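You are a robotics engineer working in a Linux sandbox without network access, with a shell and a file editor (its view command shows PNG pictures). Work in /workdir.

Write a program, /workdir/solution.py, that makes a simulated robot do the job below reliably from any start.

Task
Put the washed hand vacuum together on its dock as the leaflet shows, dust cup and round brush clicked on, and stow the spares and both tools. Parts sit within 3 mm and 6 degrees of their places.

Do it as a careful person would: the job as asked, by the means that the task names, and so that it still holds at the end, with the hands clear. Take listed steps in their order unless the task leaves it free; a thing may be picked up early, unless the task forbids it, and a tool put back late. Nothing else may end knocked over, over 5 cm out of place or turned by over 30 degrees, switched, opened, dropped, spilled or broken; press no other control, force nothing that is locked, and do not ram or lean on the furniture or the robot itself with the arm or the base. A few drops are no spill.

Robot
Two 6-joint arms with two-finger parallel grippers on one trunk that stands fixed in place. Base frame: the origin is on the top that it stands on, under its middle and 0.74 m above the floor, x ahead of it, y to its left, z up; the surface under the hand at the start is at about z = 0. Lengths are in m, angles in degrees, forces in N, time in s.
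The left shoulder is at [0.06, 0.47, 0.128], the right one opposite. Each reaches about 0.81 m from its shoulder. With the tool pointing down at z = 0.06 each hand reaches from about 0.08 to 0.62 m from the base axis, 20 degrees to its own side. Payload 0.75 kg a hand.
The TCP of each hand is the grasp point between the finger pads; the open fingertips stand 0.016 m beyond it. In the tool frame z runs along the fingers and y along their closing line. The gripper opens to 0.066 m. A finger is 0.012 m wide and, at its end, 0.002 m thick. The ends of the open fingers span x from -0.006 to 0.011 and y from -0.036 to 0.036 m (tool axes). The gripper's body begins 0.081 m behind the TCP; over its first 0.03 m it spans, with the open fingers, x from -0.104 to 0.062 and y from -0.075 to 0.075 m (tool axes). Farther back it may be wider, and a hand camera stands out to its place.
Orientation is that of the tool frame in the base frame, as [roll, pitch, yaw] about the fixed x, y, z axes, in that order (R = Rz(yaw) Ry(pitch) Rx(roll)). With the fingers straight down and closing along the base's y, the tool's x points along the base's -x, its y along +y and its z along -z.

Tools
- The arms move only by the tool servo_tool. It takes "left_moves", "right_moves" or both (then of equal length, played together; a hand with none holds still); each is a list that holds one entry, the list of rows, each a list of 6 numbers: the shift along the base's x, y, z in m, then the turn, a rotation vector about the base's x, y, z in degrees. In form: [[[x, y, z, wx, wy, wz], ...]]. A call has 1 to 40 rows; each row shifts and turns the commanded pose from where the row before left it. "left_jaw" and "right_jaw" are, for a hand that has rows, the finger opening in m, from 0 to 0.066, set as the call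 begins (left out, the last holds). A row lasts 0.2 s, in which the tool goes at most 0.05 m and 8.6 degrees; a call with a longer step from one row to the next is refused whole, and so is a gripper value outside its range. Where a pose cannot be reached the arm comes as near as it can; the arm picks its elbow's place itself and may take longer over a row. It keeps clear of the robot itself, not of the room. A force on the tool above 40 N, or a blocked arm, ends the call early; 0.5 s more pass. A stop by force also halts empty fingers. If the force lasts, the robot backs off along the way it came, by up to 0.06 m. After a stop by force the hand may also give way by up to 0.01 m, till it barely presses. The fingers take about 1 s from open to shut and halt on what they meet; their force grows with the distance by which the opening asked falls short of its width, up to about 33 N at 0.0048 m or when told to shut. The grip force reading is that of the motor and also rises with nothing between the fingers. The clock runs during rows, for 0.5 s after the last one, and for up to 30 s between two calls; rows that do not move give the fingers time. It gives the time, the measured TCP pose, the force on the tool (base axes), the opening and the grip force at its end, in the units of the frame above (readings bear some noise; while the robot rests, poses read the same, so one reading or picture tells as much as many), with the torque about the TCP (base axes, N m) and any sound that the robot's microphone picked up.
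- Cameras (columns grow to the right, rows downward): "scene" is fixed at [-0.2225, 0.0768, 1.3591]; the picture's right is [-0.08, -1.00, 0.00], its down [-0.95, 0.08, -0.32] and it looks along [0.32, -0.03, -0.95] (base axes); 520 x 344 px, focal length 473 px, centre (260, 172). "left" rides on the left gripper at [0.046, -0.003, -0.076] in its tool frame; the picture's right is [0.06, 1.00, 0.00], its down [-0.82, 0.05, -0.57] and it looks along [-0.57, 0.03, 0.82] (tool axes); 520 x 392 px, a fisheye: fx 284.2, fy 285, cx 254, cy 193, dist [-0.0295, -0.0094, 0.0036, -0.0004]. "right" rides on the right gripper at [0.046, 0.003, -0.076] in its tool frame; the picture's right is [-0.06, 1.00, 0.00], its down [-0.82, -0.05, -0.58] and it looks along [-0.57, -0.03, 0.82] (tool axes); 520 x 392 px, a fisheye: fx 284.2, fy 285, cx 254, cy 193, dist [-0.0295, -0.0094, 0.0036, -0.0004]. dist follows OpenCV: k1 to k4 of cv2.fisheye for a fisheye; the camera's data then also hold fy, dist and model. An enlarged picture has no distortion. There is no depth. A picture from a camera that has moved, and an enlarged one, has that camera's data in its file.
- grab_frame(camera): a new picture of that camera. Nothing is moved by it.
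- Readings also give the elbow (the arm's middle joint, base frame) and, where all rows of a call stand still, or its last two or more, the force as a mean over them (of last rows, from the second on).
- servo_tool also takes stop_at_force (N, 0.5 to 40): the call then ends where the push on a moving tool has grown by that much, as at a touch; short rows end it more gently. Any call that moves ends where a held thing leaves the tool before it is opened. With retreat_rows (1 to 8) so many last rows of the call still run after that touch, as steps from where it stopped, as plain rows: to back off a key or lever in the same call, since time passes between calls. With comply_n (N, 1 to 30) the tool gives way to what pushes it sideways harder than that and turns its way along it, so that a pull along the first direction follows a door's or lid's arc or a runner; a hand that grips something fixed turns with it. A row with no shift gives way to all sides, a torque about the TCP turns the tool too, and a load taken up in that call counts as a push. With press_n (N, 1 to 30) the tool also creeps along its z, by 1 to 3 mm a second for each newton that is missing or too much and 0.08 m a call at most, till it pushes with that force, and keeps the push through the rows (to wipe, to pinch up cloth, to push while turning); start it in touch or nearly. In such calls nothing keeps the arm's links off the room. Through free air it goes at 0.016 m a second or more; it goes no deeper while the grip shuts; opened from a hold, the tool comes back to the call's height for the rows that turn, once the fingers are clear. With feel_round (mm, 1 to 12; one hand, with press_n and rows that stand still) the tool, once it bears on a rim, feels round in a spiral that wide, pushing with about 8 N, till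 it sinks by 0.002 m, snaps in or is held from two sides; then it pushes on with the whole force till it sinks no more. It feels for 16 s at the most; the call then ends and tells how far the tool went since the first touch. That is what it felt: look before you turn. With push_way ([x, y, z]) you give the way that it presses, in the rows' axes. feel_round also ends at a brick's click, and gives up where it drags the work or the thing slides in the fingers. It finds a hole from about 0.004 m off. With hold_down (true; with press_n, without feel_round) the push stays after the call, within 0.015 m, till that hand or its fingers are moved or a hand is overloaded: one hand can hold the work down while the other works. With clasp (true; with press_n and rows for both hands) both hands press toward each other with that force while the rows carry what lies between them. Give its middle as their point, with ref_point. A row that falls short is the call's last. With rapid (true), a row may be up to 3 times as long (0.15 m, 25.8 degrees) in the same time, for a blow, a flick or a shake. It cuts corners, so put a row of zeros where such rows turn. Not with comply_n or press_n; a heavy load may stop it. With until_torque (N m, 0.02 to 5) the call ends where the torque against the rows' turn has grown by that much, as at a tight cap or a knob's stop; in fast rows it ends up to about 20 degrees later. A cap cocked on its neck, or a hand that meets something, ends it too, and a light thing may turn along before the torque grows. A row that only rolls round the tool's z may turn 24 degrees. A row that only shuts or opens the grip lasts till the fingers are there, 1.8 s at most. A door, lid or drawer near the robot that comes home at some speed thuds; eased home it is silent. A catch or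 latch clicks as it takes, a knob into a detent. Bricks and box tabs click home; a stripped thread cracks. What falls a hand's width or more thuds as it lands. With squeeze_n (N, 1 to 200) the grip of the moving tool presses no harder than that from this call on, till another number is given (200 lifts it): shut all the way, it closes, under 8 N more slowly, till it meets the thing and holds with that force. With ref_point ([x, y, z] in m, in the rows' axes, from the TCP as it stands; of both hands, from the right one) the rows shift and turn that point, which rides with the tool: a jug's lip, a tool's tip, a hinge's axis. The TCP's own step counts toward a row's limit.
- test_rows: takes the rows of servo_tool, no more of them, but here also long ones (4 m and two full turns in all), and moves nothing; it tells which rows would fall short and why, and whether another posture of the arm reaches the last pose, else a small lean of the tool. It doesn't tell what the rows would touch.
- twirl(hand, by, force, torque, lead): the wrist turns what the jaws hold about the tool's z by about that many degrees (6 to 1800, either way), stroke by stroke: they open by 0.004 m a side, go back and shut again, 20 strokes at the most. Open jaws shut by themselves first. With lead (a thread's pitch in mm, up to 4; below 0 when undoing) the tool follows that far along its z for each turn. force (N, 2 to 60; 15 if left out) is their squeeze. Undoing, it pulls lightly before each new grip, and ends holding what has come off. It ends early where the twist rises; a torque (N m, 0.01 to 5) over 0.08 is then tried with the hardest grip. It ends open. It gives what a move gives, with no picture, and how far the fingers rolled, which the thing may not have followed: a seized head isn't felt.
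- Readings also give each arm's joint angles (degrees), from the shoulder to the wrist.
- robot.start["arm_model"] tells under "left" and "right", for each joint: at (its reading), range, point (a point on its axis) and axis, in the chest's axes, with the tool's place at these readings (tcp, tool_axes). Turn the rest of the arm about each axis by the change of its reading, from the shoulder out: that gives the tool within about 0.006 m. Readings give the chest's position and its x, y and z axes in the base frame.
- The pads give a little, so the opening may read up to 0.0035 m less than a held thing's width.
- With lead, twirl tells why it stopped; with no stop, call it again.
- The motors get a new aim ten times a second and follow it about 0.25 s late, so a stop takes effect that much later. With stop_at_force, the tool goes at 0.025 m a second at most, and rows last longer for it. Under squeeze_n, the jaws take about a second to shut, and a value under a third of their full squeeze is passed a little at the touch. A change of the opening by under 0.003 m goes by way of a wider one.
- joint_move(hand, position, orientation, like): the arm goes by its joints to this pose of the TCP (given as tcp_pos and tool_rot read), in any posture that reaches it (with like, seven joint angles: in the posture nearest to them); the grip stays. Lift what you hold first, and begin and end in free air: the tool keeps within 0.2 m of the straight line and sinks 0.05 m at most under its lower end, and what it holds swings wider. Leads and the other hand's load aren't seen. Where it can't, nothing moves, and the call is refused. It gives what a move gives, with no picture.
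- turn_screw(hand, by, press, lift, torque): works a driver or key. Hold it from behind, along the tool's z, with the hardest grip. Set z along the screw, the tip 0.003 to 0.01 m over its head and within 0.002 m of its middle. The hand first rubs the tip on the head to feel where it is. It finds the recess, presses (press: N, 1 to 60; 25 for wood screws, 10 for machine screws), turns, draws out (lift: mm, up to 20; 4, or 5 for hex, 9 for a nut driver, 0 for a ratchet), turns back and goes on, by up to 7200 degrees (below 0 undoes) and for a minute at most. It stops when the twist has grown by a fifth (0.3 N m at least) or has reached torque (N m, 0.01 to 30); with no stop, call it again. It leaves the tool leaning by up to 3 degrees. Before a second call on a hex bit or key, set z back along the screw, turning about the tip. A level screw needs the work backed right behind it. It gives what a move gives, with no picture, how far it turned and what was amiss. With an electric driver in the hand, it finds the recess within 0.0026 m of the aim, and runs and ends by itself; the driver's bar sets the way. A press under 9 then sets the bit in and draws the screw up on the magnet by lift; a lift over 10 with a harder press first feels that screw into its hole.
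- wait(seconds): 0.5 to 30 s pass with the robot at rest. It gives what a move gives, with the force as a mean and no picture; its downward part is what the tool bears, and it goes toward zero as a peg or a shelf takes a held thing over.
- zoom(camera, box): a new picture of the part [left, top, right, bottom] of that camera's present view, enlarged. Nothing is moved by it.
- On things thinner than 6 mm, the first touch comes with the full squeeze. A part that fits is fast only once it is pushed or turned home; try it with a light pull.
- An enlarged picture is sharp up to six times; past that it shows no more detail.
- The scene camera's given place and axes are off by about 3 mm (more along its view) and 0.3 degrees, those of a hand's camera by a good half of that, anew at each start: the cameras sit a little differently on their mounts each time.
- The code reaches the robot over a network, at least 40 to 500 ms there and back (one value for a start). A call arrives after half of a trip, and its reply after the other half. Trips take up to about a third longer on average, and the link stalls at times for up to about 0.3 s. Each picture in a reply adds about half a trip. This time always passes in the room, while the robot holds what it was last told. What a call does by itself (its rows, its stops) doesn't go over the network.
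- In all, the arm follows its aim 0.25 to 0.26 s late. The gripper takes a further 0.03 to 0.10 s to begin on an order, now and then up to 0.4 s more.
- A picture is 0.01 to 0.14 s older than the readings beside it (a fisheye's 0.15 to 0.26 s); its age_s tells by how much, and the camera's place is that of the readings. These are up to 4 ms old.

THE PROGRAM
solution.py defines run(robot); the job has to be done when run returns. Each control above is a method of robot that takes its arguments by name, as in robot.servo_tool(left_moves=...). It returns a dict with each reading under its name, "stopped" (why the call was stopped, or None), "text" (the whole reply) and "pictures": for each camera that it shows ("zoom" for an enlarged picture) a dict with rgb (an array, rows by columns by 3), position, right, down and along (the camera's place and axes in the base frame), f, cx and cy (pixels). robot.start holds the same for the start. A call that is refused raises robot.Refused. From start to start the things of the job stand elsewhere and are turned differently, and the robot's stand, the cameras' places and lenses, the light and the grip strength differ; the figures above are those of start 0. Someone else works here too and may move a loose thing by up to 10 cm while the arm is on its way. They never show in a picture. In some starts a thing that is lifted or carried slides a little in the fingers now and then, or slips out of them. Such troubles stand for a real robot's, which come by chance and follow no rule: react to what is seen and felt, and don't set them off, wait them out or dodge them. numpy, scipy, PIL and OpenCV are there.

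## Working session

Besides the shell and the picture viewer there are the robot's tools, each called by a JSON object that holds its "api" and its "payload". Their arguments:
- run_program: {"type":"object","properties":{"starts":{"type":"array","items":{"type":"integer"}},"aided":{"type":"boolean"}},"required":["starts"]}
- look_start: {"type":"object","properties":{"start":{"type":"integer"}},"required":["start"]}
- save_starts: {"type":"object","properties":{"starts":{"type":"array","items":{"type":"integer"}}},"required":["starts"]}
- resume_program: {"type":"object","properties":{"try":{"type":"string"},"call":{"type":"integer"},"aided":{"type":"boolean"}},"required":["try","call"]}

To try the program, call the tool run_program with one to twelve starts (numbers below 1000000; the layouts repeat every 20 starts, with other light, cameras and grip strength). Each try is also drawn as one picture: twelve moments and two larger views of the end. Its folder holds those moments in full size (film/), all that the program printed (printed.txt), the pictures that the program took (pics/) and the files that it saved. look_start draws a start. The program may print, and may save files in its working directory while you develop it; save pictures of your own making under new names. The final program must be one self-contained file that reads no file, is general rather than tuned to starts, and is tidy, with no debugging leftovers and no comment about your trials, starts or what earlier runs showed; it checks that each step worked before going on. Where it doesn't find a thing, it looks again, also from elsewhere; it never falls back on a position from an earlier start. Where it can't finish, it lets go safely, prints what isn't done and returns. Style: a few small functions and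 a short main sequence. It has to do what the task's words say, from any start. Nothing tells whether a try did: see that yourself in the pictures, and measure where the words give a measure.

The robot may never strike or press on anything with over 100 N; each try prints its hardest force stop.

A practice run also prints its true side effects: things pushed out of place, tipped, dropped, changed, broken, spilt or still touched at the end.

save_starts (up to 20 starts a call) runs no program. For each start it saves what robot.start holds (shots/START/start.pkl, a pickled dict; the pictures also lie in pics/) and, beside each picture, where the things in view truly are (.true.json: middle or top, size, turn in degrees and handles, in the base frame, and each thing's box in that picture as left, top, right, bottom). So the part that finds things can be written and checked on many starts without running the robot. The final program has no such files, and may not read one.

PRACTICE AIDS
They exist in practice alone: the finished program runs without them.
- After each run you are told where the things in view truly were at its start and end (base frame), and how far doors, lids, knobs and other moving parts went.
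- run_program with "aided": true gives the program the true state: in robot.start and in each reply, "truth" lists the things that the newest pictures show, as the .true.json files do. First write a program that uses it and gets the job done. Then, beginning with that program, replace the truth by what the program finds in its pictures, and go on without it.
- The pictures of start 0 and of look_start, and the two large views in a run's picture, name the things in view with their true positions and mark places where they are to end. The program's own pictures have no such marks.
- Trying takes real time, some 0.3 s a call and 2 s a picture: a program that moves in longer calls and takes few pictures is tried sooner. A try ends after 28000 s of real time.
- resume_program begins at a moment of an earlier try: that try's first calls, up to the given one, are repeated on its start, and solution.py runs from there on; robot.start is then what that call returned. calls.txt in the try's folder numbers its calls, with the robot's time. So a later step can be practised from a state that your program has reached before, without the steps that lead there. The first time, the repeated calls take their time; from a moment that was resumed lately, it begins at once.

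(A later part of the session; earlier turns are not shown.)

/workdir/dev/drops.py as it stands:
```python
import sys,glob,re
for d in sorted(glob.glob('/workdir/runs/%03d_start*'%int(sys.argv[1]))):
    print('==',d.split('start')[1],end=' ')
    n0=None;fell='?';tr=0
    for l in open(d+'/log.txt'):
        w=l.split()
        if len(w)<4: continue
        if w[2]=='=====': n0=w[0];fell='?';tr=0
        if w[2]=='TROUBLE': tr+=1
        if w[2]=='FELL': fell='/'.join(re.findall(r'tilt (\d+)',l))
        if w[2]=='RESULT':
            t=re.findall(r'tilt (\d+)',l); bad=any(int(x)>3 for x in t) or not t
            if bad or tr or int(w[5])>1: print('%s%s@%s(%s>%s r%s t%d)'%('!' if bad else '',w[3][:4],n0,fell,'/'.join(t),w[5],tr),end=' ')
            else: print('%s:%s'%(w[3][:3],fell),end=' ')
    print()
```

```bash
cd /workdir/dev; cat src/f_survey.py
```

```text
# ---------------------------------------------------------------- finding things by their colours

TABLE = np.array(list(product(range(-120, 720, 4), range(-600, 600, 4), [0]))) * MM
TO_TONE = np.array([[1 / 3, 1 / 3, 1 / 3], [1, 0, -1], [-0.5, 1, -0.5]], np.float32).T
WOOD_RGB = np.array([1.25, 0.95, 0.68])
CLEAR, FAIR = 0.72, 0.58
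STANDING, LYING, PROPPED = doubt_of(5, 0.1, 0.05, 8), doubt_of(5, 1.5, 2, 8), doubt_of(5, 8, 9, 9)
DRAB = list(COLOURS).index('drab')


def paint(view, table, things):
    """For each pixel, the colour and the distance of what is known to be there."""
    eye = view.frame[:3, 3]
    spots = [np.c_[view.balls + [0, 0, 0, 5 * MM], np.full(len(view.balls), DRAB)]]
    for shape, T in things + [(shape, view.frame @ place) for shape, place in view.blockers]:
        skin = shape.skin[np.sum(shape.skin[:, 5:] * (carry(inv(T), eye) - shape.skin[:, :3]), axis=1) > 0]
        spots.append(np.c_[carry(T, skin[:, :3]), skin[:, 3:5]])
    spots = np.vstack(spots)
    away, pixels = norm(spots[:, :3] - eye), view.project(spots[:, :3]).round().astype(int).tolist()
    ahead = (spots[:, :3] - eye) @ view.frame[:3, 2]
    sizes = spots[:, 3] * view.focal[0] / (ahead if view.fisheye is None else away)
    canvas = np.full((*view.free.shape, 2), (DRAB, np.inf), np.float32)
    cv2.fillConvexPoly(canvas, cv2.convexHull(view.project(table).clip(-9999, 9999).astype(np.int32)), (0, np.inf))
    for i in np.argsort(-away):
        if ahead[i] > 0.3 * away[i]:
            cv2.circle(canvas, pixels[i], int(sizes[i] + 0.9), (spots[i, 4], away[i]), -1)
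    return canvas[..., 0].astype(int), canvas[..., 1]


class Clues:
    """What a picture shows beyond the known things: for each pixel and colour, odds from -1 to 1.
    Colours are judged against the table's; an enlarged picture takes its exposure from the wide one."""

    def __init__(self, world, view, wide=None, but=()):
        self.view, table = view, wide.table if wide else TABLE
        shown = table[view.free[self.pixels(table)] > 0]
        rgb = view.rgb[self.pixels(shown)] + 1
        if wide:
            self.gain = wide.gain * (wide.view.rgb[wide.pixels(shown)].sum() + 1) / (rgb.sum() + 1)
        else:
            warmth = rgb[:, 0] - rgb[:, 2]
            self.gain = WOOD_RGB / np.median(rgb[warmth > 0.6 * np.percentile(warmth, 85)], axis=0)
        tone = np.log((view.tone - 25) * self.gain.astype(np.float32) + 0.15) @ TO_TONE
        misfit = np.dstack([np.square(tone - np.float32(mean)) @ np.float32(spread) ** -2
                            for mean, spread in COLOURS.values()])
        if not wide:
            wood = shown[cv2.dilate(misfit[..., 0], np.ones((5, 5)))[self.pixels(shown)] < 5]
            low, high = np.percentile(wood, [0.2, 99.8], axis=0)
            table = table[np.all((low <= table) & (table <= high), axis=1)]
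        self.table = table
        expected, self.depth = paint(view, table, world.placed(but))
        known = np.minimum(np.take_along_axis(misfit, expected[..., None], 2), misfit[..., :1]).clip(None, 12)
        self.odds = ((known - misfit) / 5).clip(-1, 1)

    def pixels(self, points):
        columns, rows = np.moveaxis(self.view.project(points).round().astype(int), -1, 0)
        return rows.clip(0, len(self.view.free) - 1), columns.clip(0, len(self.view.free.T) - 1)

    def tally(self, shape, T, shifts=np.zeros((1, 3)), count=1000, size=1):
        """For a pose and shifts of it, these areas of a shape: what speaks for it less what speaks
        against it, what speaks at all, what is in sight, and all."""
        skin = shape.skin[:count]
        points = carry(T, shape.middle + size * (skin[:, :3] - shape.middle)) + shifts[:, None]
        rays, at = self.view.frame[:3, 3] - points, self.pixels(points)
        away = norm(rays)
        area = np.einsum('...i,...i', rays, skin[:, 5:] @ T[:3, :3].T).clip(0) / away
        seen = area * self.view.free[at] * (away < self.depth[at] + 8 * MM)
        odds = self.odds[(*at, skin[:, 4].astype(int))] * (np.isinf(self.depth[at]) | (not shape.clear))
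        return np.sum([seen * odds, seen * abs(odds), seen, area], axis=-1)

    def match(self, shape, T, shifts=np.zeros((1, 3)), count=1000):
        """How far the picture has a shape's colours within its outline and not beyond (1 at best)."""
        good, telling, _, whole = self.tally(shape, T, shifts, count)
        beyond = self.tally(shape, T, shifts, count, 1.5)[0].clip(0)
        return (good - beyond) / (0.8 * telling + 0.2 * whole), telling

    def rank(self, shape, rests, spots):
        """The numbers of rests, and the spots for them, that the colours speak for; the best first."""
        promise = cv2.dilate(self.odds[..., np.unique(shape.skin[:, 4]).astype(int)].max(axis=-1), np.ones((5, 5)))
        found = []
        for number, rest in enumerate(rests):
            core = carry(rest.T, shape.skin[:60, :3])
            core = core.mean(axis=0), core[np.argsort(core[:, 2])[:20]].mean(axis=0)
            near = spots[promise[self.pixels(spots[:, None] + core)].max(axis=1) > 0.7]
            for count, kept in ((16, 800 + 1200 // len(rests)), (70, 60 + 500 // len(rests))):
                near = near[np.argsort(-self.tally(shape, rest.T, near, count)[0])[:kept]]
            match, area = self.match(shape, rest.T, near, 250)
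            found.append(np.c_[match * area ** 0.3, np.full(len(near), number), near][match > 0.15])
        found = np.vstack(found)
        found = found[np.argsort(-found[:, 0])]
        return found[:, 1].astype(int), found[:, 2:]


Rest = namedtuple('Rest', 'side T doubt')
Found = namedtuple('Found', 'merit T')


def best_of(found):
    return max(found, key=lambda one: one.merit, default=Found(0, None))


def resting(shape, lean, spin, yaw=0):
    """A shape that is turned so and touches the plane z = 0, its middle over the origin."""
    T = np.eye(4)
    T[:3, :3] = about('ZYZ', np.array([yaw, lean, spin]) * DEG)
    T[:3, 3] = -np.r_[carry(T, shape.middle)[:2], carry(T, shape.edges[:, :3])[:, 2].min()]
    return T


def spins(shape, step):
    return [0] if shape.round else range(0, 180, step)


def stable_sides(shape, step):
    """(lean, spin) of a part that stands, lies on one of its sides, or stands on its head."""
    def height(side):
        return carry(resting(shape, *side), shape.middle)[2]

    lying = [min(product(range(78, 103), [spin]), key=height) for spin in spins(shape, step)]
    return [(0, 0), *lying, (180, 0)]


def rests_on(shape, sides, doubt=LYING):
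    """The poses of a part on each of some sides, all round."""
    rests = []
    for lean, spin in sides:
        for yaw in range(0, 360 if lean % 180 else 1 if shape.round else 180, 15):
            T = resting(shape, lean, spin, yaw)
            roll = np.r_[0, 0, 0, T[:3, 2] * 8 * DEG * (not shape.round)]
            tipped = doubt_moved(doubt, -T[:3, :3] @ shape.middle) + np.outer(roll, roll)
            rests.append(Rest((lean, spin), T, tipped if lean else STANDING))
    return rests


def whereabouts(world, thing, table, found_well):
    """Where a thing may be, as pairs of rests and of spots for them; the likelier ones first."""
    shape, dock, step = thing.shape, world.one('dock'), world.next_step()
    if thing.kind == 'leaflet':
        yield [Rest(0, turned(yaw), doubt_of(10, 4, 0.5, 16)) for yaw in range(-125, -54, 5)], table[::11]
    elif thing.kind == 'dock':
        yield [Rest(yaw // 90, turned(yaw), STANDING) for yaw in range(0, 360, 6)], table[::3]
    elif not thing.doubtful:
        yield rests_on(shape, [(0, 0)]), table
    elif dock:
        top, *plate = dock.shape.solids[0].rows[-1]
        ground = table + np.outer(side_gap(*carry(inv(dock.T), table).T[:2], *plate) < 0, UP * top)
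        if step and step.kind == thing.kind:
            goal = world.goal(step)
            leans = [(lean, turned(yaw) @ pose(turn=[0, lean * DEG, 0]) @ turned(yaw_of(goal) / DEG - yaw))
                     for lean, yaw in [(0, 0), *product((10, 20, 30), range(0, 360, 30))]]
            spots = product(range(-9, 10, 3), range(-9, 10, 3), range(0, step.rims[0] - step.home + 1, 3))
            yield [Rest(0, leans[0][1], doubt_of(1, 5, 2, 3))], goal[:3, 3] + np.outer(range(0, 6, 2), UP * MM)
            if step.drop:
                yield rests_on(shape, product(range(30, 91, 15), [0]), doubt_of(1, 1, 9, 9)), goal[None, :3, 3]
            yield [Rest(lean, T, PROPPED) for lean, T in leans], goal[:3, 3] + np.array(list(spots)) * MM
        yield rests_on(shape, stable_sides(shape, 30)), ground
        if not found_well():
            by_something = world.gaps(np.c_[table + 0.02 * UP, np.full(len(table), shape.reach)], [thing]) < 5 * MM
            yield rests_on(shape, product(range(15, 180, 15), spins(shape, 45)), PROPPED), ground[by_something]


def appraise(world, pictures, thing, T, doubt):
    """Fit a thing near pose T, in one picture after another. The merit tells how well edges and
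    colours agree with it; a fallen part has less where it would run into something."""
    shape, merits, counts = thing.shape, [], []
    for clues in pictures:
        fit = locate(clues.view, [(shape, np.eye(4))], T, doubt, world.placed([thing]), 2, (7, 4, 2, 1.2, 0.8))
        T, doubt = fit.T, fit.spread + doubt_of(3, 1.5, 0.7, 1)
        match = clues.match(shape, T)[0][0]
        merits.append(fit.score + 0.4 * (max(match, 0) if thing.step else match))
        counts.append(fit.count + 1)
    log('  appraise', thing.kind, np.array(merits), counts, match, carry(T, shape.middle) / MM, lean_of(T) / DEG, np.arctan2(T[1, 2], T[0, 2]) / DEG)  #D
    if any(norm(carry(T, shape.middle) - place) < 0.025 for place in thing.not_at):
        return Found(0, T)
    sunk = -world.gaps(np.c_[carry(T, shape.skin[:150, :3]), np.zeros(150)], [thing]).min() * (lean_of(T) > 45 * DEG)
    return Found(np.average(merits, weights=counts) - 15 * max(0, sunk - 6 * MM), T)


def identify(world, pictures, thing, rests, spots):
    """The best of the poses that the first of some enlarged pictures suggests for a thing."""
    numbers, spots = pictures[0].rank(thing.shape, rests, spots)
    found, sides = [], []
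    while len(numbers) and len(found) < 26:
        rest = rests[numbers[0]]
        if sides.count(rest.side) < (4 if best_of(found).merit > 1 or len(rests) == 1 else 12):
            sides.append(rest.side)
            found.append(appraise(world, pictures, thing, moved(rest.T, spots[0]), rest.doubt))
        other = (numbers != numbers[0]) | (norm(spots - spots[0]) > 0.02 + 0.1 * thing.shape.reach)
        numbers, spots = numbers[other], spots[other]
    return best_of(found)


def search(world, look, wide, thing, rests, spots, earlier):
    """Enlarge the places where a wide picture suggests a thing, and give the best find."""
    shape, found = thing.shape, []
    numbers, places = wide.rank(shape, rests, spots)
    while len(places) and len(found) < 4 and best_of(found).merit < CLEAR + 0.1:
        middle = places[0] + carry(rests[numbers[0]].T, shape.middle)
        radius = min(0.6 * shape.reach, 0.06) + 0.015
        view = look(around(pose(middle), shape.reach + radius, -shape.reach, shape.reach))
        found.append(identify(world, [Clues(world, view, wide, [thing]), *earlier], thing, rests,
                              spots[norm(spots - places[0]) < radius + 0.015]))
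        log(' place', thing.kind, len(rests), places[0] / MM, found[-1].merit)  #D
        elsewhere = norm(places - places[0]) > radius
        numbers, places = numbers[elsewhere], places[elsewhere]
    return best_of(found)


def find(world, look, view, thing, enough, earlier=()):
    """Look for a thing in a view, and note its place if it shows well enough. Tells whether it did.
    With earlier pictures of it, only its surroundings are searched."""
    wide, found = Clues(world, view, but=[thing]), []
    table = wide.table[norm((wide.table - thing.middle)[:, :2]) < 0.08] if earlier else wide.table
    for rests, spots in whereabouts(world, thing, table, lambda: best_of(found).merit > CLEAR + 0.15 * len(earlier)):
        found.append(search(world, look, wide, thing, rests, spots, earlier))
    merit, T = best_of(found)
    log('FIND', thing.kind, view.tag, [round(float(f.merit), 2) for f in found], *([carry(T, thing.shape.middle) / MM, lean_of(T) / DEG, yaw_of(T) / DEG] if merit else []), tru(thing.kind))  #D
    if merit > enough:
        world.put(thing, T)
    return merit > enough


def check_place(world, wide, thing):
    """See whether a thing is still where it was. One that is out of sight is taken to be."""
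    clues = Clues(world, world.look(thing.bounds(0.02)), wide, [thing])
    _, _, seen, whole = clues.tally(thing.shape, thing.T)
    merit, T = appraise(world, [clues], thing, thing.T, doubt_of(3, 0.1, 0.05, 2))
    log('check', thing.kind, thing.step is not None, merit, thing.merit, (seen / whole)[0], dd(thing.T, T), tru(thing.kind))  #D
    if merit < (0.27 if thing.step else max(0.5, 0.7 * thing.merit)):
        if seen > 0.6 * whole:
            world.lose(thing)
    elif merit > CLEAR and not thing.step:
        world.put(thing, T)
        thing.merit = merit


def take_bearings(world, arm, view):
    """Set an arm's error right by all the things that stand in known places."""
    marks = [thing for thing in world.standing() if not thing.doubtful and thing.kind != 'leaflet']
    if marks:
        sight(world, arm, view, marks, FIRST_SLACK)


def look_closer(world, points, distance, side=0):
    """Bring the nearer free hand's camera over some points. Gives that arm and its view."""
    arm = min(world.arms, key=lambda arm: (arm.load is not None, norm(points[0] - arm.shoulder)))
    park(world, arm.other)
    arm.set_jaw(OPEN)
    unsure = [thing for thing in world.things if thing.doubtful]
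    travel(world, arm, viewpoint(world, arm, points, unsure, distance, 55, side))
    view = arm.look()
    take_bearings(world, arm, view)
    return arm, view


def outlooks(world):
    """Cameras, their views and the merit that counts there: the scene, the next seat, the table from the hands."""
    yield world.look, world.look(), CLEAR
    step = world.next_step()
    aims = [(np.array([[x, y, 0.03]]), 0.34, CLEAR)
            for x, y in ((0.12, 0.1), (0.3, 0.05), (0.42, 0.25), (0.42, -0.25), (0.3, -0.05), (0.12, -0.1))]
    if step and world.one('dock') and any(thing.doubtful and thing.kind == step.kind for thing in world.lost):
        aims.insert(0, (around(world.goal(step), 5 * MM, 12 * MM, 30 * MM), 0.2, FAIR))
    for points, distance, enough in aims:
        with suppress(Trouble):
            arm, view = look_closer(world, points, distance)
            if enough == CLEAR:
                yield world.look, world.look(), CLEAR
            yield arm.look, view, enough
    park_both(world)
    yield world.look, world.look(), FAIR


def find_lost(world):
    """Search for all that is lost. The leaflet is only an obstacle, and worth one full search."""
    for look, view, enough in outlooks(world):
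        for thing in list(world.lost):
            find(world, look, view, thing, enough)
        if all(thing.kind == 'leaflet' and thing.doubtful for thing in world.lost):
            return
    for thing in world.lost:
        thing.doubtful, thing.not_at = thing.kind != 'dock', []


def survey(world):
    """Bring the places of all things up to date."""
    park_both(world)
    wide = Clues(world, world.look())
    for thing in world.standing():
        if not (thing.step or thing.doubtful or thing.kind == 'leaflet'):
            check_place(world, wide, thing)
    if world.lost:
        find_lost(world)
    for part in world.seated():
        if world.one('dock') and world.under(part.T)[-1] is part:
            check_place(world, wide, part)


def inspect(world, part):
    """See from close by, and from two sides, just how a part rests."""
    earlier = []
    for side in (40, -40, 0):
        arm, view = look_closer(world, part.bounds(-5 * MM), 0.2, side)
        if earlier and find(world, arm.look, view, part, FAIR, earlier):
            part.not_at = []
            return
        earlier = [Clues(world, arm.look(part.bounds(0.03)), Clues(world, view, but=[part]), [part])]
    part.not_at.append(part.middle)
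    raise Trouble(f'the {part.kind} is not where it seemed to be', part)
```

```bash
cd /workdir/dev; cat src/g_skill.py src/h_main.py
```

```text
# ---------------------------------------------------------------- seeing from the hands

SEEN, WELL_SEEN = 0.29, 0.35
SLACK, FIRST_SLACK, WIDE_SLACK = doubt_of(0.7, 0.7, 0.25, 0.25), doubt_of(4, 2, 0.5, 2), doubt_of(10, 10, 3, 3)
SLIP_DOUBT = np.diag(np.array([3 * MM, 0.8 * MM, 3 * MM, 2 * DEG, 5 * DEG, 2 * DEG]) ** 2)


def locate_things(world, view, things, doubt, guess=None):
    """Fit things as one body; the fit gives the pose of the first."""
    anchor = things[0].T
    return locate(view, [(thing.shape, inv(anchor) @ thing.T) for thing in things],
                  anchor if guess is None else guess, doubt, world.placed(things))


def sight(world, arm, view, things, slack=SLACK):
    """Set an arm's error right by things in its view. Tells whether they were seen."""
    known = things[0].T
    arm.loosen(known, slack)
    fit = locate_things(world, view, things, arm.doubt_at(known))
    log(' sight', arm.name, things[0].kind, fit.score, fit.count, dd(known, fit.T), sd(fit.spread))  #D
    if fit.score > SEEN:
        arm.correct(fit.T, known, fit.spread)
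        view.frame = known @ inv(fit.T) @ view.frame
    return fit.score > SEEN


def must_sight(world, arm, view, things, slack=SLACK):
    if not sight(world, arm, view, things, slack):
        raise Trouble(f'the {things[0].kind} is not where it was', world.one('dock') if things[0].step else things[0])


def blur(view, T, across, along):
    """The doubt that stays in any fit: so many mm across the line of sight and along it."""
    ray = np.r_[unit(T[:3, 3] - view.frame[:3, 3]), 0, 0, 0]
    return doubt_of(across, across, 0.5, 0.5) + np.outer(ray, ray) * (along * MM) ** 2


def check_grip(world, arm, view):
    """Find how the part lies in the fingers, where it may have slid or swung. Gives the doubt about that."""
    def merit(fit):
        return fit.score - norm(step_between(part.T, fit.T) * [3, 3, 3, 0.2, 0.2, 0.2])

    part, pad, axes = arm.load, arm.tool @ pose(PAD), np.kron(np.eye(2), arm.tool[:3, :3])
    doubt = doubt_moved(axes @ SLIP_DOUBT @ axes.T, (part.T - pad)[:3, 3])
    slid = [moved(arm.tool @ arm.first_grip, -UP * slide) for slide in (0, 0.01, 0.02)]
    fit = max((locate_things(world, view, [part], doubt, T) for T in [part.T, *slid]), key=merit)
    if fit.score < WELL_SEEN:
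        swung = [pad @ pose(turn=[0, swing * DEG, 0]) @ inv(pad) @ part.T for swing in (-30, -15, 15, 30)]
        fit = max(fit, *(locate_things(world, view, [part], doubt, T) for T in swung), key=merit)
    log(' grip', fit.score, fit.count, dd(part.T, fit.T), sd(fit.spread))  #D
    if fit.score < SEEN:
        return doubt
    part.T, arm.grip = fit.T, inv(arm.tool) @ fit.T
    return fit.spread + blur(view, part.T, 0.4, 1.5)


def watch(world, arm, part, step, doubt):
    """Fit a part in an enlarged picture that also shows the things it is to sit on."""
    guides = world.guides(step)
    top = guides[0].T[2, 3] + guides[0].shape.height - part.T[2, 3]
    view = arm.look(around(part.T, 0.04, top - 0.05, max(top + 0.03, min(part.shape.height, 0.065))))
    must_sight(world, arm, view, guides)
    fit = locate_things(world, view, [part], doubt)
    log(' watch', fit.score, fit.count, dd(part.T, fit.T), sd(fit.spread), 'ray', unit(part.T[:3, 3] - view.frame[:3, 3]))  #D
    fit.spread = fit.spread + arm.doubt_at(part.T) + blur(view, part.T, 0.15, 2)
    return fit


def measure(world, arm, step):
    """Find the held part's pose over its seat with the cameras of both hands."""
    part, view = arm.load, arm.look()
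    in_hand = check_grip(world, arm, view)
    sight(world, arm, view, world.guides(step))
    for slack in (in_hand, WIDE_SLACK):
        arm.loosen(part.T, slack)
        doubt = arm.doubt_at(part.T)
        fit = watch(world, arm.other, part, step, doubt + doubt_of(2, 2, 1.5, 1.5))
        if fit.score > SEEN:
            gain = doubt @ inv(doubt + fit.spread)
            arm.correct(part.T, moved(part.T, gain @ step_between(part.T, fit.T)), doubt - gain @ doubt)
            return
    raise Trouble(f'the {part.kind} is not seen at its seat')


def seems_home(world, arm, part, step):
    """Whether an arm's camera shows that a part is in its place."""
    goal, fit = world.goal(step), watch(world, arm, part, step, doubt_of(2, 2, 2, 3))
    miss = (fit.T - goal)[:3, 3]
    twist = 0 if part.shape.round else np.arcsin(abs(np.sin(yaw_of(fit.T) - yaw_of(goal))))
    near = miss @ np.linalg.solve(fit.spread[:3, :3] + np.eye(3) * (2.5 * MM) ** 2, miss) < 1
    log('END', dd(goal, fit.T), near, tru(part.kind))  #D
    return fit.score > WELL_SEEN and near and max(lean_of(fit.T), twist) < 4.5 * DEG


# ---------------------------------------------------------------- handling

def approach(world, arm, T, opening, part):
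    """Bring the tool to a pose at a part, by the sight of that part."""
    park(world, arm.other)
    arm.set_jaw(opening)
    travel(world, arm, backed_off(T))
    for back, slack in ((35 * MM, FIRST_SLACK), (12 * MM, 4 * SLACK), (0, SLACK), (0, SLACK)):
        view = arm.look(None if back else around(part.T, part.shape.radius + 6 * MM, 0, part.shape.height))
        must_sight(world, arm, view, [part], slack)
        arm.settle(backed_off(T, back), (2.5 * MM, 3 * MM) if back else (1.2 * MM, MM))
        log('at', dd(T, arm.tool), tru(part.kind))  #D
        if norm((backed_off(T, back) - arm.tool)[:3, 3]) > 8 * MM:
            raise Trouble(f'the hand does not get to the {part.kind}')


def grasp(world, part, hold):
    arm, T = hold.arm, part.T @ hold.pose
    approach(world, arm, T, hold.opening, part)
    arm.set_jaw(0)
    log('closed', arm.opening / MM, dd(T, arm.tool), arm.force)  #D
    if abs(arm.opening - hold.width + MM) > 5 * MM:
        arm.set_jaw(hold.opening)
        raise Trouble(f'the fingers missed the {part.kind}', part)
    arm.load_with(part)


def take(world, part, hold):
    """Pick a part up, clear of what it sits in."""
    arm = hold.arm
    rise = max([25 * MM] + [(below.T - part.T)[2, 3] + below.shape.height for below in world.under(part.T)])
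    grasp(world, part, hold)
    arm.go(moved(arm.tool, UP * (rise + 15 * MM)), 8 * MM)
    check_grip(world, arm, arm.look())
    log('lifted', arm.opening / MM, dd(inv(hold.pose), arm.grip), tru(part.kind))  #D


def holding_at(arm, goal, height):
    """The tool's pose that puts the held part so high over a goal."""
    return moved(goal, UP * height) @ inv(arm.grip)


def height_over(part, goal):
    return part.T[2, 3] - goal[2, 3]


def lower(arm, goal, end, lag=4.5 * MM):
    """Let the held part down to a height over the goal. Gives False where it meets something first."""
    asked = got = height_over(arm.load, goal)
    while asked > end:
        asked = max(end, min(asked - MM, got - lag - 0.5 * MM), asked - 4 * MM)
        stopped = arm.go(holding_at(arm, goal, asked), 2.5 * MM, free=False)['short']
        before, got = got, height_over(arm.load, goal)
        log('  down', asked / MM, dd(goal, arm.load.T), arm.force)  #D
        if stopped or arm.clicked or got - asked > lag and before - got < 0.7 * MM:
            return False
    return True


def press(arm, goal):
    if not arm.clicked:
        lower(arm, goal, -20 * MM, 12 * MM)


def line_up(world, arm, step, goal, rim):
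    """Bring the held part's foot to the middle of its seat, just over the rim."""
    for height in (9, 7, 6):
        arm.settle(holding_at(arm, goal, rim + height * MM), (1.2 * MM, 2 * MM), 2, arm.grip[:3, 3])
        measure(world, arm, step)
        miss = step_between(goal, arm.load.T)
        log('over', dd(goal, arm.load.T), tru(arm.load.kind))  #D
        if norm(miss[:2]) < 2 * MM and norm(miss[3:]) < 1.5 * DEG:
            break
    for height in (5, 2.5):
        arm.settle(holding_at(arm, goal, rim + height * MM), (height * 0.2 * MM, 1.5 * MM), 4, arm.grip[:3, 3])
    log('lined', dd(goal, arm.load.T))  #D


def let_go(arm):
    """Ease the push, open the fingers and back off."""
    T = arm.tool
    arm.unload()
    arm.go(T, free=False)
    arm.set_jaw(arm.opening + 14 * MM)
    log('opened', dd(T, arm.tool))  #D
    arm.go(backed_off(T, 12 * MM), 5 * MM)
    arm.go(backed_off(T), 10 * MM)


def set_down(world, arm, spot):
    """Put the held part on the table."""
    travel(world, arm, holding_at(arm, spot, 35 * MM))
    view = arm.look()
    check_grip(world, arm, view)
    take_bearings(world, arm, view)
    arm.settle(holding_at(arm, spot, 18 * MM), (2 * MM, 1.5 * MM))
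    if lower(arm, spot, -25 * MM):
        raise Trouble('the table was not felt')
    arm.load.T, arm.load.doubtful = spot, arm.load.doubtful or lean_of(spot) > 10 * DEG
    let_go(arm)


def put_aside(world, arm):
    """Stand the held part in the open, or else lay it down so that it can be stood up next."""
    costs, spots = places_aside(world, arm, arm.load, arm.grip, arm.held_width)
    if not len(spots):
        raise Trouble(f'there is no room for the {arm.load.kind}')
    if lean_of(spots[0]) > 10 * DEG:
        costs += righting_costs(world, arm.load, spots).clip(None, 30)
    set_down(world, arm, spots[costs.argmin()])


def bring_over(world, arm, step, goal, rims):
    """Carry the held part to its seat, and have the other hand look on from the side."""
    part, watcher = arm.load, arm.other
    travel(world, arm, holding_at(arm, goal, rims[0] + 30 * MM))
    sight(world, arm, arm.look(), world.on_dock(), FIRST_SLACK)
    gap = around(goal, part.shape.radius, rims[-1] + MM, rims[0] + 20 * MM)
    watcher.set_jaw(OPEN)
    travel(world, watcher, viewpoint(world, watcher, gap, [part, world.one('dock'), *world.under(goal)]))
    must_sight(world, watcher, watcher.look(), world.on_dock(), FIRST_SLACK)
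    measure(world, arm, step)
    arm.settle(holding_at(arm, goal, rims[0] + 16 * MM), (3 * MM, 3 * MM), 2, arm.grip[:3, 3])


def insert(world, arm, step, goal, rims):
    """Lower the held part into its seat, lifting it and aiming anew whenever it lands on a rim."""
    part, rim = arm.load, rims[0]
    for _ in range(8):
        line_up(world, arm, step, goal, rim)
        if rim > rims[-1] and lower(arm, goal, rims[-1] + 8 * MM):
            rim = rims[-1]
            continue
        lower(arm, goal, (step.drop or -8) * MM)
        if step.clicks and height_over(part, goal) < 5 * MM:
            press(arm, goal)
        if arm.clicked:
            return
        measure(world, arm, step)
        log('in?', dd(goal, part.T), arm.force, tru(part.kind))  #D
        if height_over(part, goal) < (step.drop + 2.5) * MM:
            if step.clicks:
                press(arm, goal)
            return
    loose = next((below for below in world.under(goal)[-1:] if below.step.drop), None)
    raise Trouble(f'the {part.kind} does not go in', loose)


def seat(world, arm, step, goal):
    """Put the held part into its place, let go, and see that it stays there."""
    part, rims = arm.load, [(rim - step.home) * MM for rim in step.rims]
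    bring_over(world, arm, step, goal, rims)
    with suppress(Slip):
        insert(world, arm, step, goal, rims)
    part.T, part.doubtful = goal, True
    let_go(arm)
    if not (arm.clicked if step.clicks else any(seems_home(world, eye, part, step) for eye in (arm.other, arm))):
        raise Trouble(f'the {part.kind} is not home yet')
    world.accept(part, step)


def flatten(world, part, step):
    """Sweep the shut fingertips over a disc that has tipped in its well, so that it lies flat."""
    goal, low_side = world.goal(step), unit(part.T[:3, 2] * np.sign(part.T[2, 2]) * [1, 1, 0])
    top = (carry(part.T, part.shape.edges[:, :3])[:, 2].max() - goal[2, 3]) / MM
    start = pose(goal[:3, 3] + 7 * MM * low_side, UP * np.arctan2(low_side[1], low_side[0]))
    poses = [start @ grip_pose(max(top, 20) + 1, heading, tilt) for heading in (90, 270) for tilt in (-15, 0, 15)]
    costs = {arm: pose_costs(world, arm, poses, 0, 30 * MM, [part, *world.under(goal)]) for arm in world.arms}
    arm = min(costs, key=lambda arm: costs[arm].min())
    if np.isinf(costs[arm]).all():
        raise Trouble(f'the {part.kind} is out of reach')
    T = poses[costs[arm].argmin()]
    log('flatten', arm.name, costs[arm], top, low_side)  #D
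    approach(world, arm, T, MM, world.guides(step)[0])
    for along, up in ((14, 0), (7, 15)):
        arm.go(moved(T, (up * UP - along * low_side) * MM), 3 * MM, free=False)
        log(' swept', dd(T, arm.tool), arm.force, arm.look() and tru(part.kind))  #D
    arm.go(backed_off(arm.tool, 50 * MM))
    arm.set_jaw(OPEN)
    part.T = goal
    if not seems_home(world, arm, part, step):
        raise Trouble(f'the {part.kind} does not lie flat yet')
    world.accept(part, step)


# ---------------------------------------------------------------- the job

# The leaflet's steps. Lengths are in mm in the dock's frame: x along the dock, the height of the
# part's foot when home, the heights at which it meets a rim, and how far it is left to slide by itself.
Step = namedtuple('Step', 'name kind guides x home rims clicks drop', defaults=(False, 0))
STEPS = [
    Step('motor unit', 'motor', ['dock'], 0, 8, [32]),
    Step('scent disc', 'disc', ['motor'], 0, 117, [141], drop=19.5),
    Step('filter', 'filter', ['motor'], 0, 129, [141]),
    Step('mesh guard', 'guard', ['motor'], 0, 141, [184]),
    Step('dust cup', 'cup', ['motor'], 0, 133, [193, 141], clicks=True),
    Step('round brush', 'brush', ['cup', 'motor'], 0, 218, [238], clicks=True),
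    Step('spare battery', 'battery', ['dock'], -66, 8, [32]),
    Step('spare filter', 'filter', ['dock'], -122, 8, [32, 20]),
    Step('crevice tool', 'crevice', ['dock'], 64, 32, [52]),
    Step('upholstery tool', 'upholstery', ['dock'], 116, 32, [52]),
]
ROUNDS = 14


def plan_move(world, parts, step):
    """The easiest part to use, where to bring it next (its seat, or a better spot on the table),
    and the holds at both ends."""
    goal = world.goal(step)
    puts = holds(world, parts[0], goal, (step.rims[0] - step.home + 30) * MM)
    takes, part = min(((holds(world, part, part.T), part) for part in parts), key=lambda t: best_pair(t[0], puts)[0])
    (cost, first, last), stop = best_pair(takes, puts), None
    log('=====', step.kind, cost, first.arm.name, first.width, 180 - lean_of(first.pose) / DEG)  #D
    if cost > 5 and min(hold.cost for hold in takes) < cost - 2:
        for point, yaw in product(free_spots(world, part, part.shape.radius), [0] if part.shape.round else range(0, 180, 45)):
            there = holds(world, part, pose(point) @ turned(yaw))
            leg = best_pair(takes, there)
            total = leg[0] + best_pair(there, puts)[0] + 2
            if total < cost:
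                cost, stop, (_, first, last) = total, pose(point) @ turned(yaw), leg
        log('staged', cost, first.arm.name, first.width, 180 - lean_of(first.pose) / DEG, None if stop is None else stop[:3, 3])  #D
    return part, stop, first if cost < np.inf else None, last


def fetch(world, part):
    """Pick up a part that has fallen or stands awkwardly, and put it down in the open."""
    best = (np.inf, None)
    for hold in odd_holds(world, part):
        if hold.cost < best[0] - 3:
            cost = hold.cost + places_aside(world, hold.arm, part, inv(hold.pose), hold.width)[0][0]
            best = min(best, (cost, hold), key=lambda option: option[0])
    if best[1] is None:
        raise Trouble(f'the {part.kind} is out of reach')
    log('fetch', part.kind, best[0], best[1].cost, best[1].arm.name, best[1].width, best[1].opening, 180 - lean_of(best[1].pose) / DEG, 180 - lean_of(part.T @ best[1].pose) / DEG)  #D
    take(world, part, best[1])
    put_aside(world, best[1].arm)


def sort_out(world, part, step):
    """Look at a part that may rest in any way. Accept it if it is home or stands, else stand it up."""
    at_seat = norm((part.T - world.goal(step))[:3, 3]) < 20 * MM
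    if at_seat and seems_home(world, look_closer(world, part.bounds(-5 * MM), 0.2)[0], part, step):
        if step.clicks:
            hold = min(holds(world, part, part.T), key=lambda hold: hold.cost)
            grasp(world, part, hold)
            press(hold.arm, part.T)
            let_go(hold.arm)
        world.accept(part, step)
        return
    inspect(world, part)
    if lean_of(part.T) < 6 * DEG and abs(part.T[2, 3]) < 4 * MM:
        part.T, part.doubtful = pose(part.T[:3, 3] * [1, 1, 0], UP * yaw_of(part.T)), False
    elif step.drop and norm(part.middle - world.goal(step)[:3, 3]) < 20 * MM:
        flatten(world, part, step)
    else:
        fetch(world, part)


def advance(world):
    """Do the next thing that the first open step needs."""
    step = world.next_step()
    parts = [thing for thing in world.things if thing.kind == step.kind and not thing.step]
    if not parts or not world.one('dock'):
        raise Trouble(f'the {"dock" if parts else step.name} is not to be seen')
    for part in parts:
        if part.doubtful:
            sort_out(world, part, step)
        if part.doubtful or part.step:
            return
    part, stop, first, last = plan_move(world, parts, step)
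    if first is None:
        fetch(world, part)
        return
    take(world, part, first)
    if stop is None:
        seat(world, first.arm, step, world.goal(step) @ last.pose @ inv(first.pose))
    else:
        set_down(world, first.arm, stop @ last.pose @ inv(first.pose))


def clear_hands(world):
    """Put down whatever is still held, and take the hands away."""
    for arm in world.arms:
        if arm.load:
            put_aside(world, arm)
        park(world, arm)


def attempt(world, action):
    """Do something, and tell whether it worked."""
    try:
        action(world)
    except (Trouble, world.robot.Refused) as trouble:
        print(f'Setback: {trouble}.')
        log('TROUBLE', trouble)  #D
        world.lose(getattr(trouble, 'lost', None))
        world.tried += [arm.tool for arm in world.arms]
        return False
    return True


def run(robot):
    world, rounds = World(robot), []
    while rounds.count(world.next_step()) < ROUNDS:
        rounds.append(world.next_step())
        if attempt(world, survey) and attempt(world, clear_hands):
            if not world.open_steps():
                print('The hand vacuum is together on its dock, and the spares and tools are stowed.')
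                return
            attempt(world, advance)
    attempt(world, clear_hands)
    print('Not done:', ', '.join(step.name for step in world.open_steps()) or 'the last check')
```

```bash
cd /workdir/dev; cat lib.py lg z_dev.py tests/drops.py; ls /workdir/runs | tail -30
```

```text
import sys,glob; sys.path.insert(0,'/workdir/dev')
from util import *
for _f in sorted(glob.glob('/workdir/dev/src/[a-y]_*.py')):
    exec(compile(open(_f).read(),_f,'exec'),globals())
NAMES={'charging dock':'dock','motor unit':'motor','scent disc':'disc','pleated filter':'filter','mesh guard':'guard','spare battery':'battery','crevice tool':'crevice','upholstery tool':'upholstery','dust cup':'cup','round dusting brush':'brush','leaflet':'leaflet'}
def tpose(t): return pose([t['centre'][0],t['centre'][1],t['foot_top_z'][0]],[0,0,t['yaw']*DEG])
def draw(view,things,T,others=(),k=2,im=None,col=(0,255,0),crop=None):
    if im is None: im=cv2.resize((255*(view.rgb[...,::-1]/255)**0.75).astype(np.uint8),None,fx=k,fy=k,interpolation=cv2.INTER_CUBIC)
    P,D=edges_in_view(view,things,T,others); u=view.project(P)
    u=u[sample(view.free,u)>0.99] if len(u) else u
    for x,y in (u+0.5)*k-0.5:
        cv2.circle(im,(int(round(x)),int(round(y))),0 if k<2 else 1,col,-1)
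    if crop and len(u):
        c=((u.max(0)+u.min(0))/2*k).astype(int); im=cv2.getRectSubPix(im,crop,(float(c[0]),float(c[1])))
    return im
def log(*a): pass
class Fake:
    def __init__(s,st): s.start=pickle.load(open(f'/workdir/shots/{st}/start.pkl','rb'))
def truth_things(tr):
    out=[]
    for t in tr:
        k=NAMES[t['name']]; out.append(Thing(k,tpose(t)))
    return out
def all_truth(st):
    seen={}
    for c in('scene','left','right'):
        for t in json.load(open(f'/workdir/shots/{st}/pics/000_{c}.true.json'))['things']: seen[t['name'],tuple(t['centre'])]=t
    return list(seen.values())
def shp(n): return SHAPES[n] if n in SHAPES else globals()[n]
def unn(L): return [(shp(n),T) for n,T in L]
def rundir(r):
    g=sorted(glob.glob(f'/workdir/runs/{r}' if 'start' in r else '/workdir/runs/%03d_start%s'%(int(r.split(':')[0]),r.split(':')[1]))); return g[-1]
def loadrun(r):
    d=rundir(r); o=pickle.load(open(d+'/out.pkl','rb'))
    files=sorted([f for f in glob.glob(d+'/pics/*.png') if '/000_' not in f],key=lambda f:int(os.path.basename(f).split('_')[0]))
    o['png']=dict(zip([c[0] for c in o['calls'] if c[1] in('zoom','grab_frame')],files))
    for f in o['fits']: f['n']=int(f['tag'].split('_')[0]); f['png']=o['png'].get(f['n']) or f"{d}/pics/{f['tag']}.png"
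    return o
def fview(f):
    v=View(loadpic(f['png'])); v.frame=f['frame']; v.blockers=unn(f['blockers'])
    if f.get('balls') is not None: v.balls=f['balls']
    return v
def dd(A,B): return step_between(A,B)/[MM,MM,MM,DEG,DEG,DEG]
def sd(C): return np.sqrt(abs(C.diagonal()))/[MM,MM,MM,DEG,DEG,DEG]
def tru(k): return ''
#!/bin/bash
# lg RUN:START from to [pattern]
r=${1%:*}; s=${1#*:}; f=/workdir/runs/$(printf %03d $r)_start$s/log.txt
awk -v a=${2:-0} -v b=${3:-99999} '$1+0>=a && $1+0<=b' $f | grep -E "${4:-.}" | grep -vE "${5:-follow| way }" | sed -E 's/  +/ /g; s/\[ /[/g; s/ \]/]/g; s/ t[0-9]+ / /; s/([0-9]\.[0-9])[0-9]([] ])/\1\2/3g' | sed -E '/sight|grip|watch/ s/\] \[[^]]*\]/]/' | cut -c1-170

import pickle as _pickle, time as _time, traceback as _tb
np.set_printoptions(precision=2, suppress=True, linewidth=200)
NAMES={'charging dock':'dock','motor unit':'motor','scent disc':'disc','pleated filter':'filter','mesh guard':'guard','spare battery':'battery','crevice tool':'crevice','upholstery tool':'upholstery','dust cup':'cup','round dusting brush':'brush','leaflet':'leaflet'}
class _S: t0=_time.time(); cap=3600; n=0; t=0; truth=[]; lines=[]; fits=[]; calls=[]; kept=[]
def log(*a):
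    s=' '.join('%.2f'%x if isinstance(x,float) else str(x) for x in a)
    with open('log.txt','a') as f: f.write('%d t%.0f %s\n'%(_S.n,_S.t,s))
def keep(*a): _S.kept.append((_S.n,)+a)
def tpose(t): return pose([t['centre'][0],t['centre'][1],t['foot_top_z'][0]],[0,0,t['yaw']*DEG])
def truth_things(tr):
    return [Thing(NAMES[t['name']],tpose(t)) for t in tr if t['name'] in NAMES]
def tru(kind):
    return ' | '.join('%s xyz %s yaw %s tilt %s foot %s'%(kind,np.round(np.array(t['centre'])*1000).astype(int).tolist(),t['yaw'],t['tilt'],round(t['foot_top_z'][0]*1000)) for t in _S.truth if NAMES.get(t['name'])==kind)
class _Proxy:
    def __init__(s,r):
        s.r=r; s.start=r.start; s.Refused=r.Refused; _S.truth=r.start.get('truth') or []
        for k,p in (r.start.get('pictures') or {}).items(): p['tag']='000_'+k
    def __getattr__(s,name):
        def f(**kw):
            _S.n+=1
            if _time.time()-_S.t0>_S.cap: raise RuntimeError('time cap')
            r=getattr(s.r,name)(**kw)
            _S.t=r.get('t',_S.t) or _S.t
            if r.get('truth'): _S.truth=r['truth']
            for k,p in (r.get('pictures') or {}).items(): p['tag']='%03d_%s'%(_S.n,k)
            _S.calls.append((_S.n,name,kw,{k:v for k,v in r.items() if k!='pictures'}))
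            if r.get('stopped'): log('STOPPED',r['stopped'])
            for k in r:
                if 'heard' in k and r[k]: log('SOUND',k,r[k])
            return r
        return f
_vinit=View.__init__
def _vi(s,p,*a,**k): _vinit(s,p,*a,**k); s.tag=p.get('tag')
View.__init__=_vi
def _names(L):
    N={id(v):k for k,v in [*SHAPES.items(),*[(k,v) for k,v in globals().items() if isinstance(v,Shape)]]}
    return [(N.get(id(a)),b) for a,b in L]
_locate=locate
def locate(view,things,guess,doubt,others=(),*k,**kw):
    fit=_locate(view,things,guess,doubt,others,*k,**kw)
    _S.fits.append(dict(tag=view.tag,frame=view.frame.copy(),things=_names(things),guess=guess,doubt=doubt,others=_names(others),blockers=_names(view.blockers),balls=getattr(view,'balls',None),T=fit.T,score=fit.score,spread=fit.spread,count=fit.count,truth=_S.truth,k=k))
    return fit
_run=run
def run(robot):
    t0=_time.time()
    try: _run(_Proxy(robot))
    except Exception:
        log(_tb.format_exc()); print(_tb.format_exc()[-600:])
    finally:
        _pickle.dump(dict(fits=_S.fits,calls=_S.calls,kept=_S.kept),open('out.pkl','wb'))
        print('calls',_S.n,'sim',round(_S.t),'real',round(_time.time()-t0),'cpu',round(_time.process_time()))
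def dd(A,B): return step_between(A,B)/[MM,MM,MM,DEG,DEG,DEG]
def sd(C): return np.sqrt(abs(C.diagonal()))/[MM,MM,MM,DEG,DEG,DEG]
def run(robot):
    world = World(robot); attempt(world, survey)
    rng = np.random.default_rng(int(abs(robot.start['left_tcp_pos'][0]*1e4+robot.start['right_tcp_pos'][1]*1e4))+SEED)
    def drop(world):
        part, stop, first, last = plan_move(world, [t for t in world.things if t.kind == step.kind], step)
        if first is None or part.doubtful: return
        take(world, part, first); arm = first.arm
        goal = (world.goal(step) if stop is None else stop) @ last.pose @ inv(first.pose)
        path = find_way(world, arm, holding_at(arm, goal, (step.rims[0] - step.home + 30) * MM))
        k = max(2, int(len(path) * rng.uniform(0.2, 0.9)))
        arm.follow(path[:k], 35 * MM); arm.unload(); arm.free_height = 0
        log('DROP', part.kind, part.T[:3, 3] / MM)
        world.lose(part)
        arm.follow(path[k-1:k+8], 20 * MM, free=False, **{arm.name + '_jaw': min(OPEN, arm.opening + 8 * MM)})
        robot.wait(seconds=2)
    for i in rng.permutation([0, 1, 2, 3, 4, 5, 6, 8, 9]):
        step = STEPS[i]; world.next_step = lambda: step
        if not world.one(step.kind): continue
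        attempt(world, drop); n0 = _S.n
        for r in range(8):
            if attempt(world, survey) and attempt(world, clear_hands):
                if r == 0: log('FELL', tru(step.kind))
                parts = [t for t in world.things if t.kind == step.kind and t.doubtful]
                if not parts and (r > 0 or not any(t.kind == step.kind for t in world.lost)): break
                if parts:
                    attempt(world, lambda w: sort_out(w, parts[0], step))
                    if not parts[0].doubtful: break
        world.look()
        log('RESULT', step.kind, 'rounds', r + 1, 'calls', _S.n - n0, 'doubtful', [t.kind for t in world.things if t.doubtful], 'lost', [t.kind for t in world.lost], tru(step.kind))
        world.lost = []
SEED = 0
019_start110
019_start111
020_start100
020_start101
020_start102
020_start103
021_start41
021_start42
021_start44
021_start47
021_start48
021_start52
021_start53
021_start54
021_start55
021_start56
021_start57
021_start58
023_start55
024_start55
025_start112
025_start113
025_start114
025_start115
025_start116
025_start117
025_start118
025_start119
025_start120
025_start121
```

```bash
cd /workdir/dev; export OPENBLAS_NUM_THREADS=1; timeout 500 python3 - < /tmp/t.py
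```

```text
93
```

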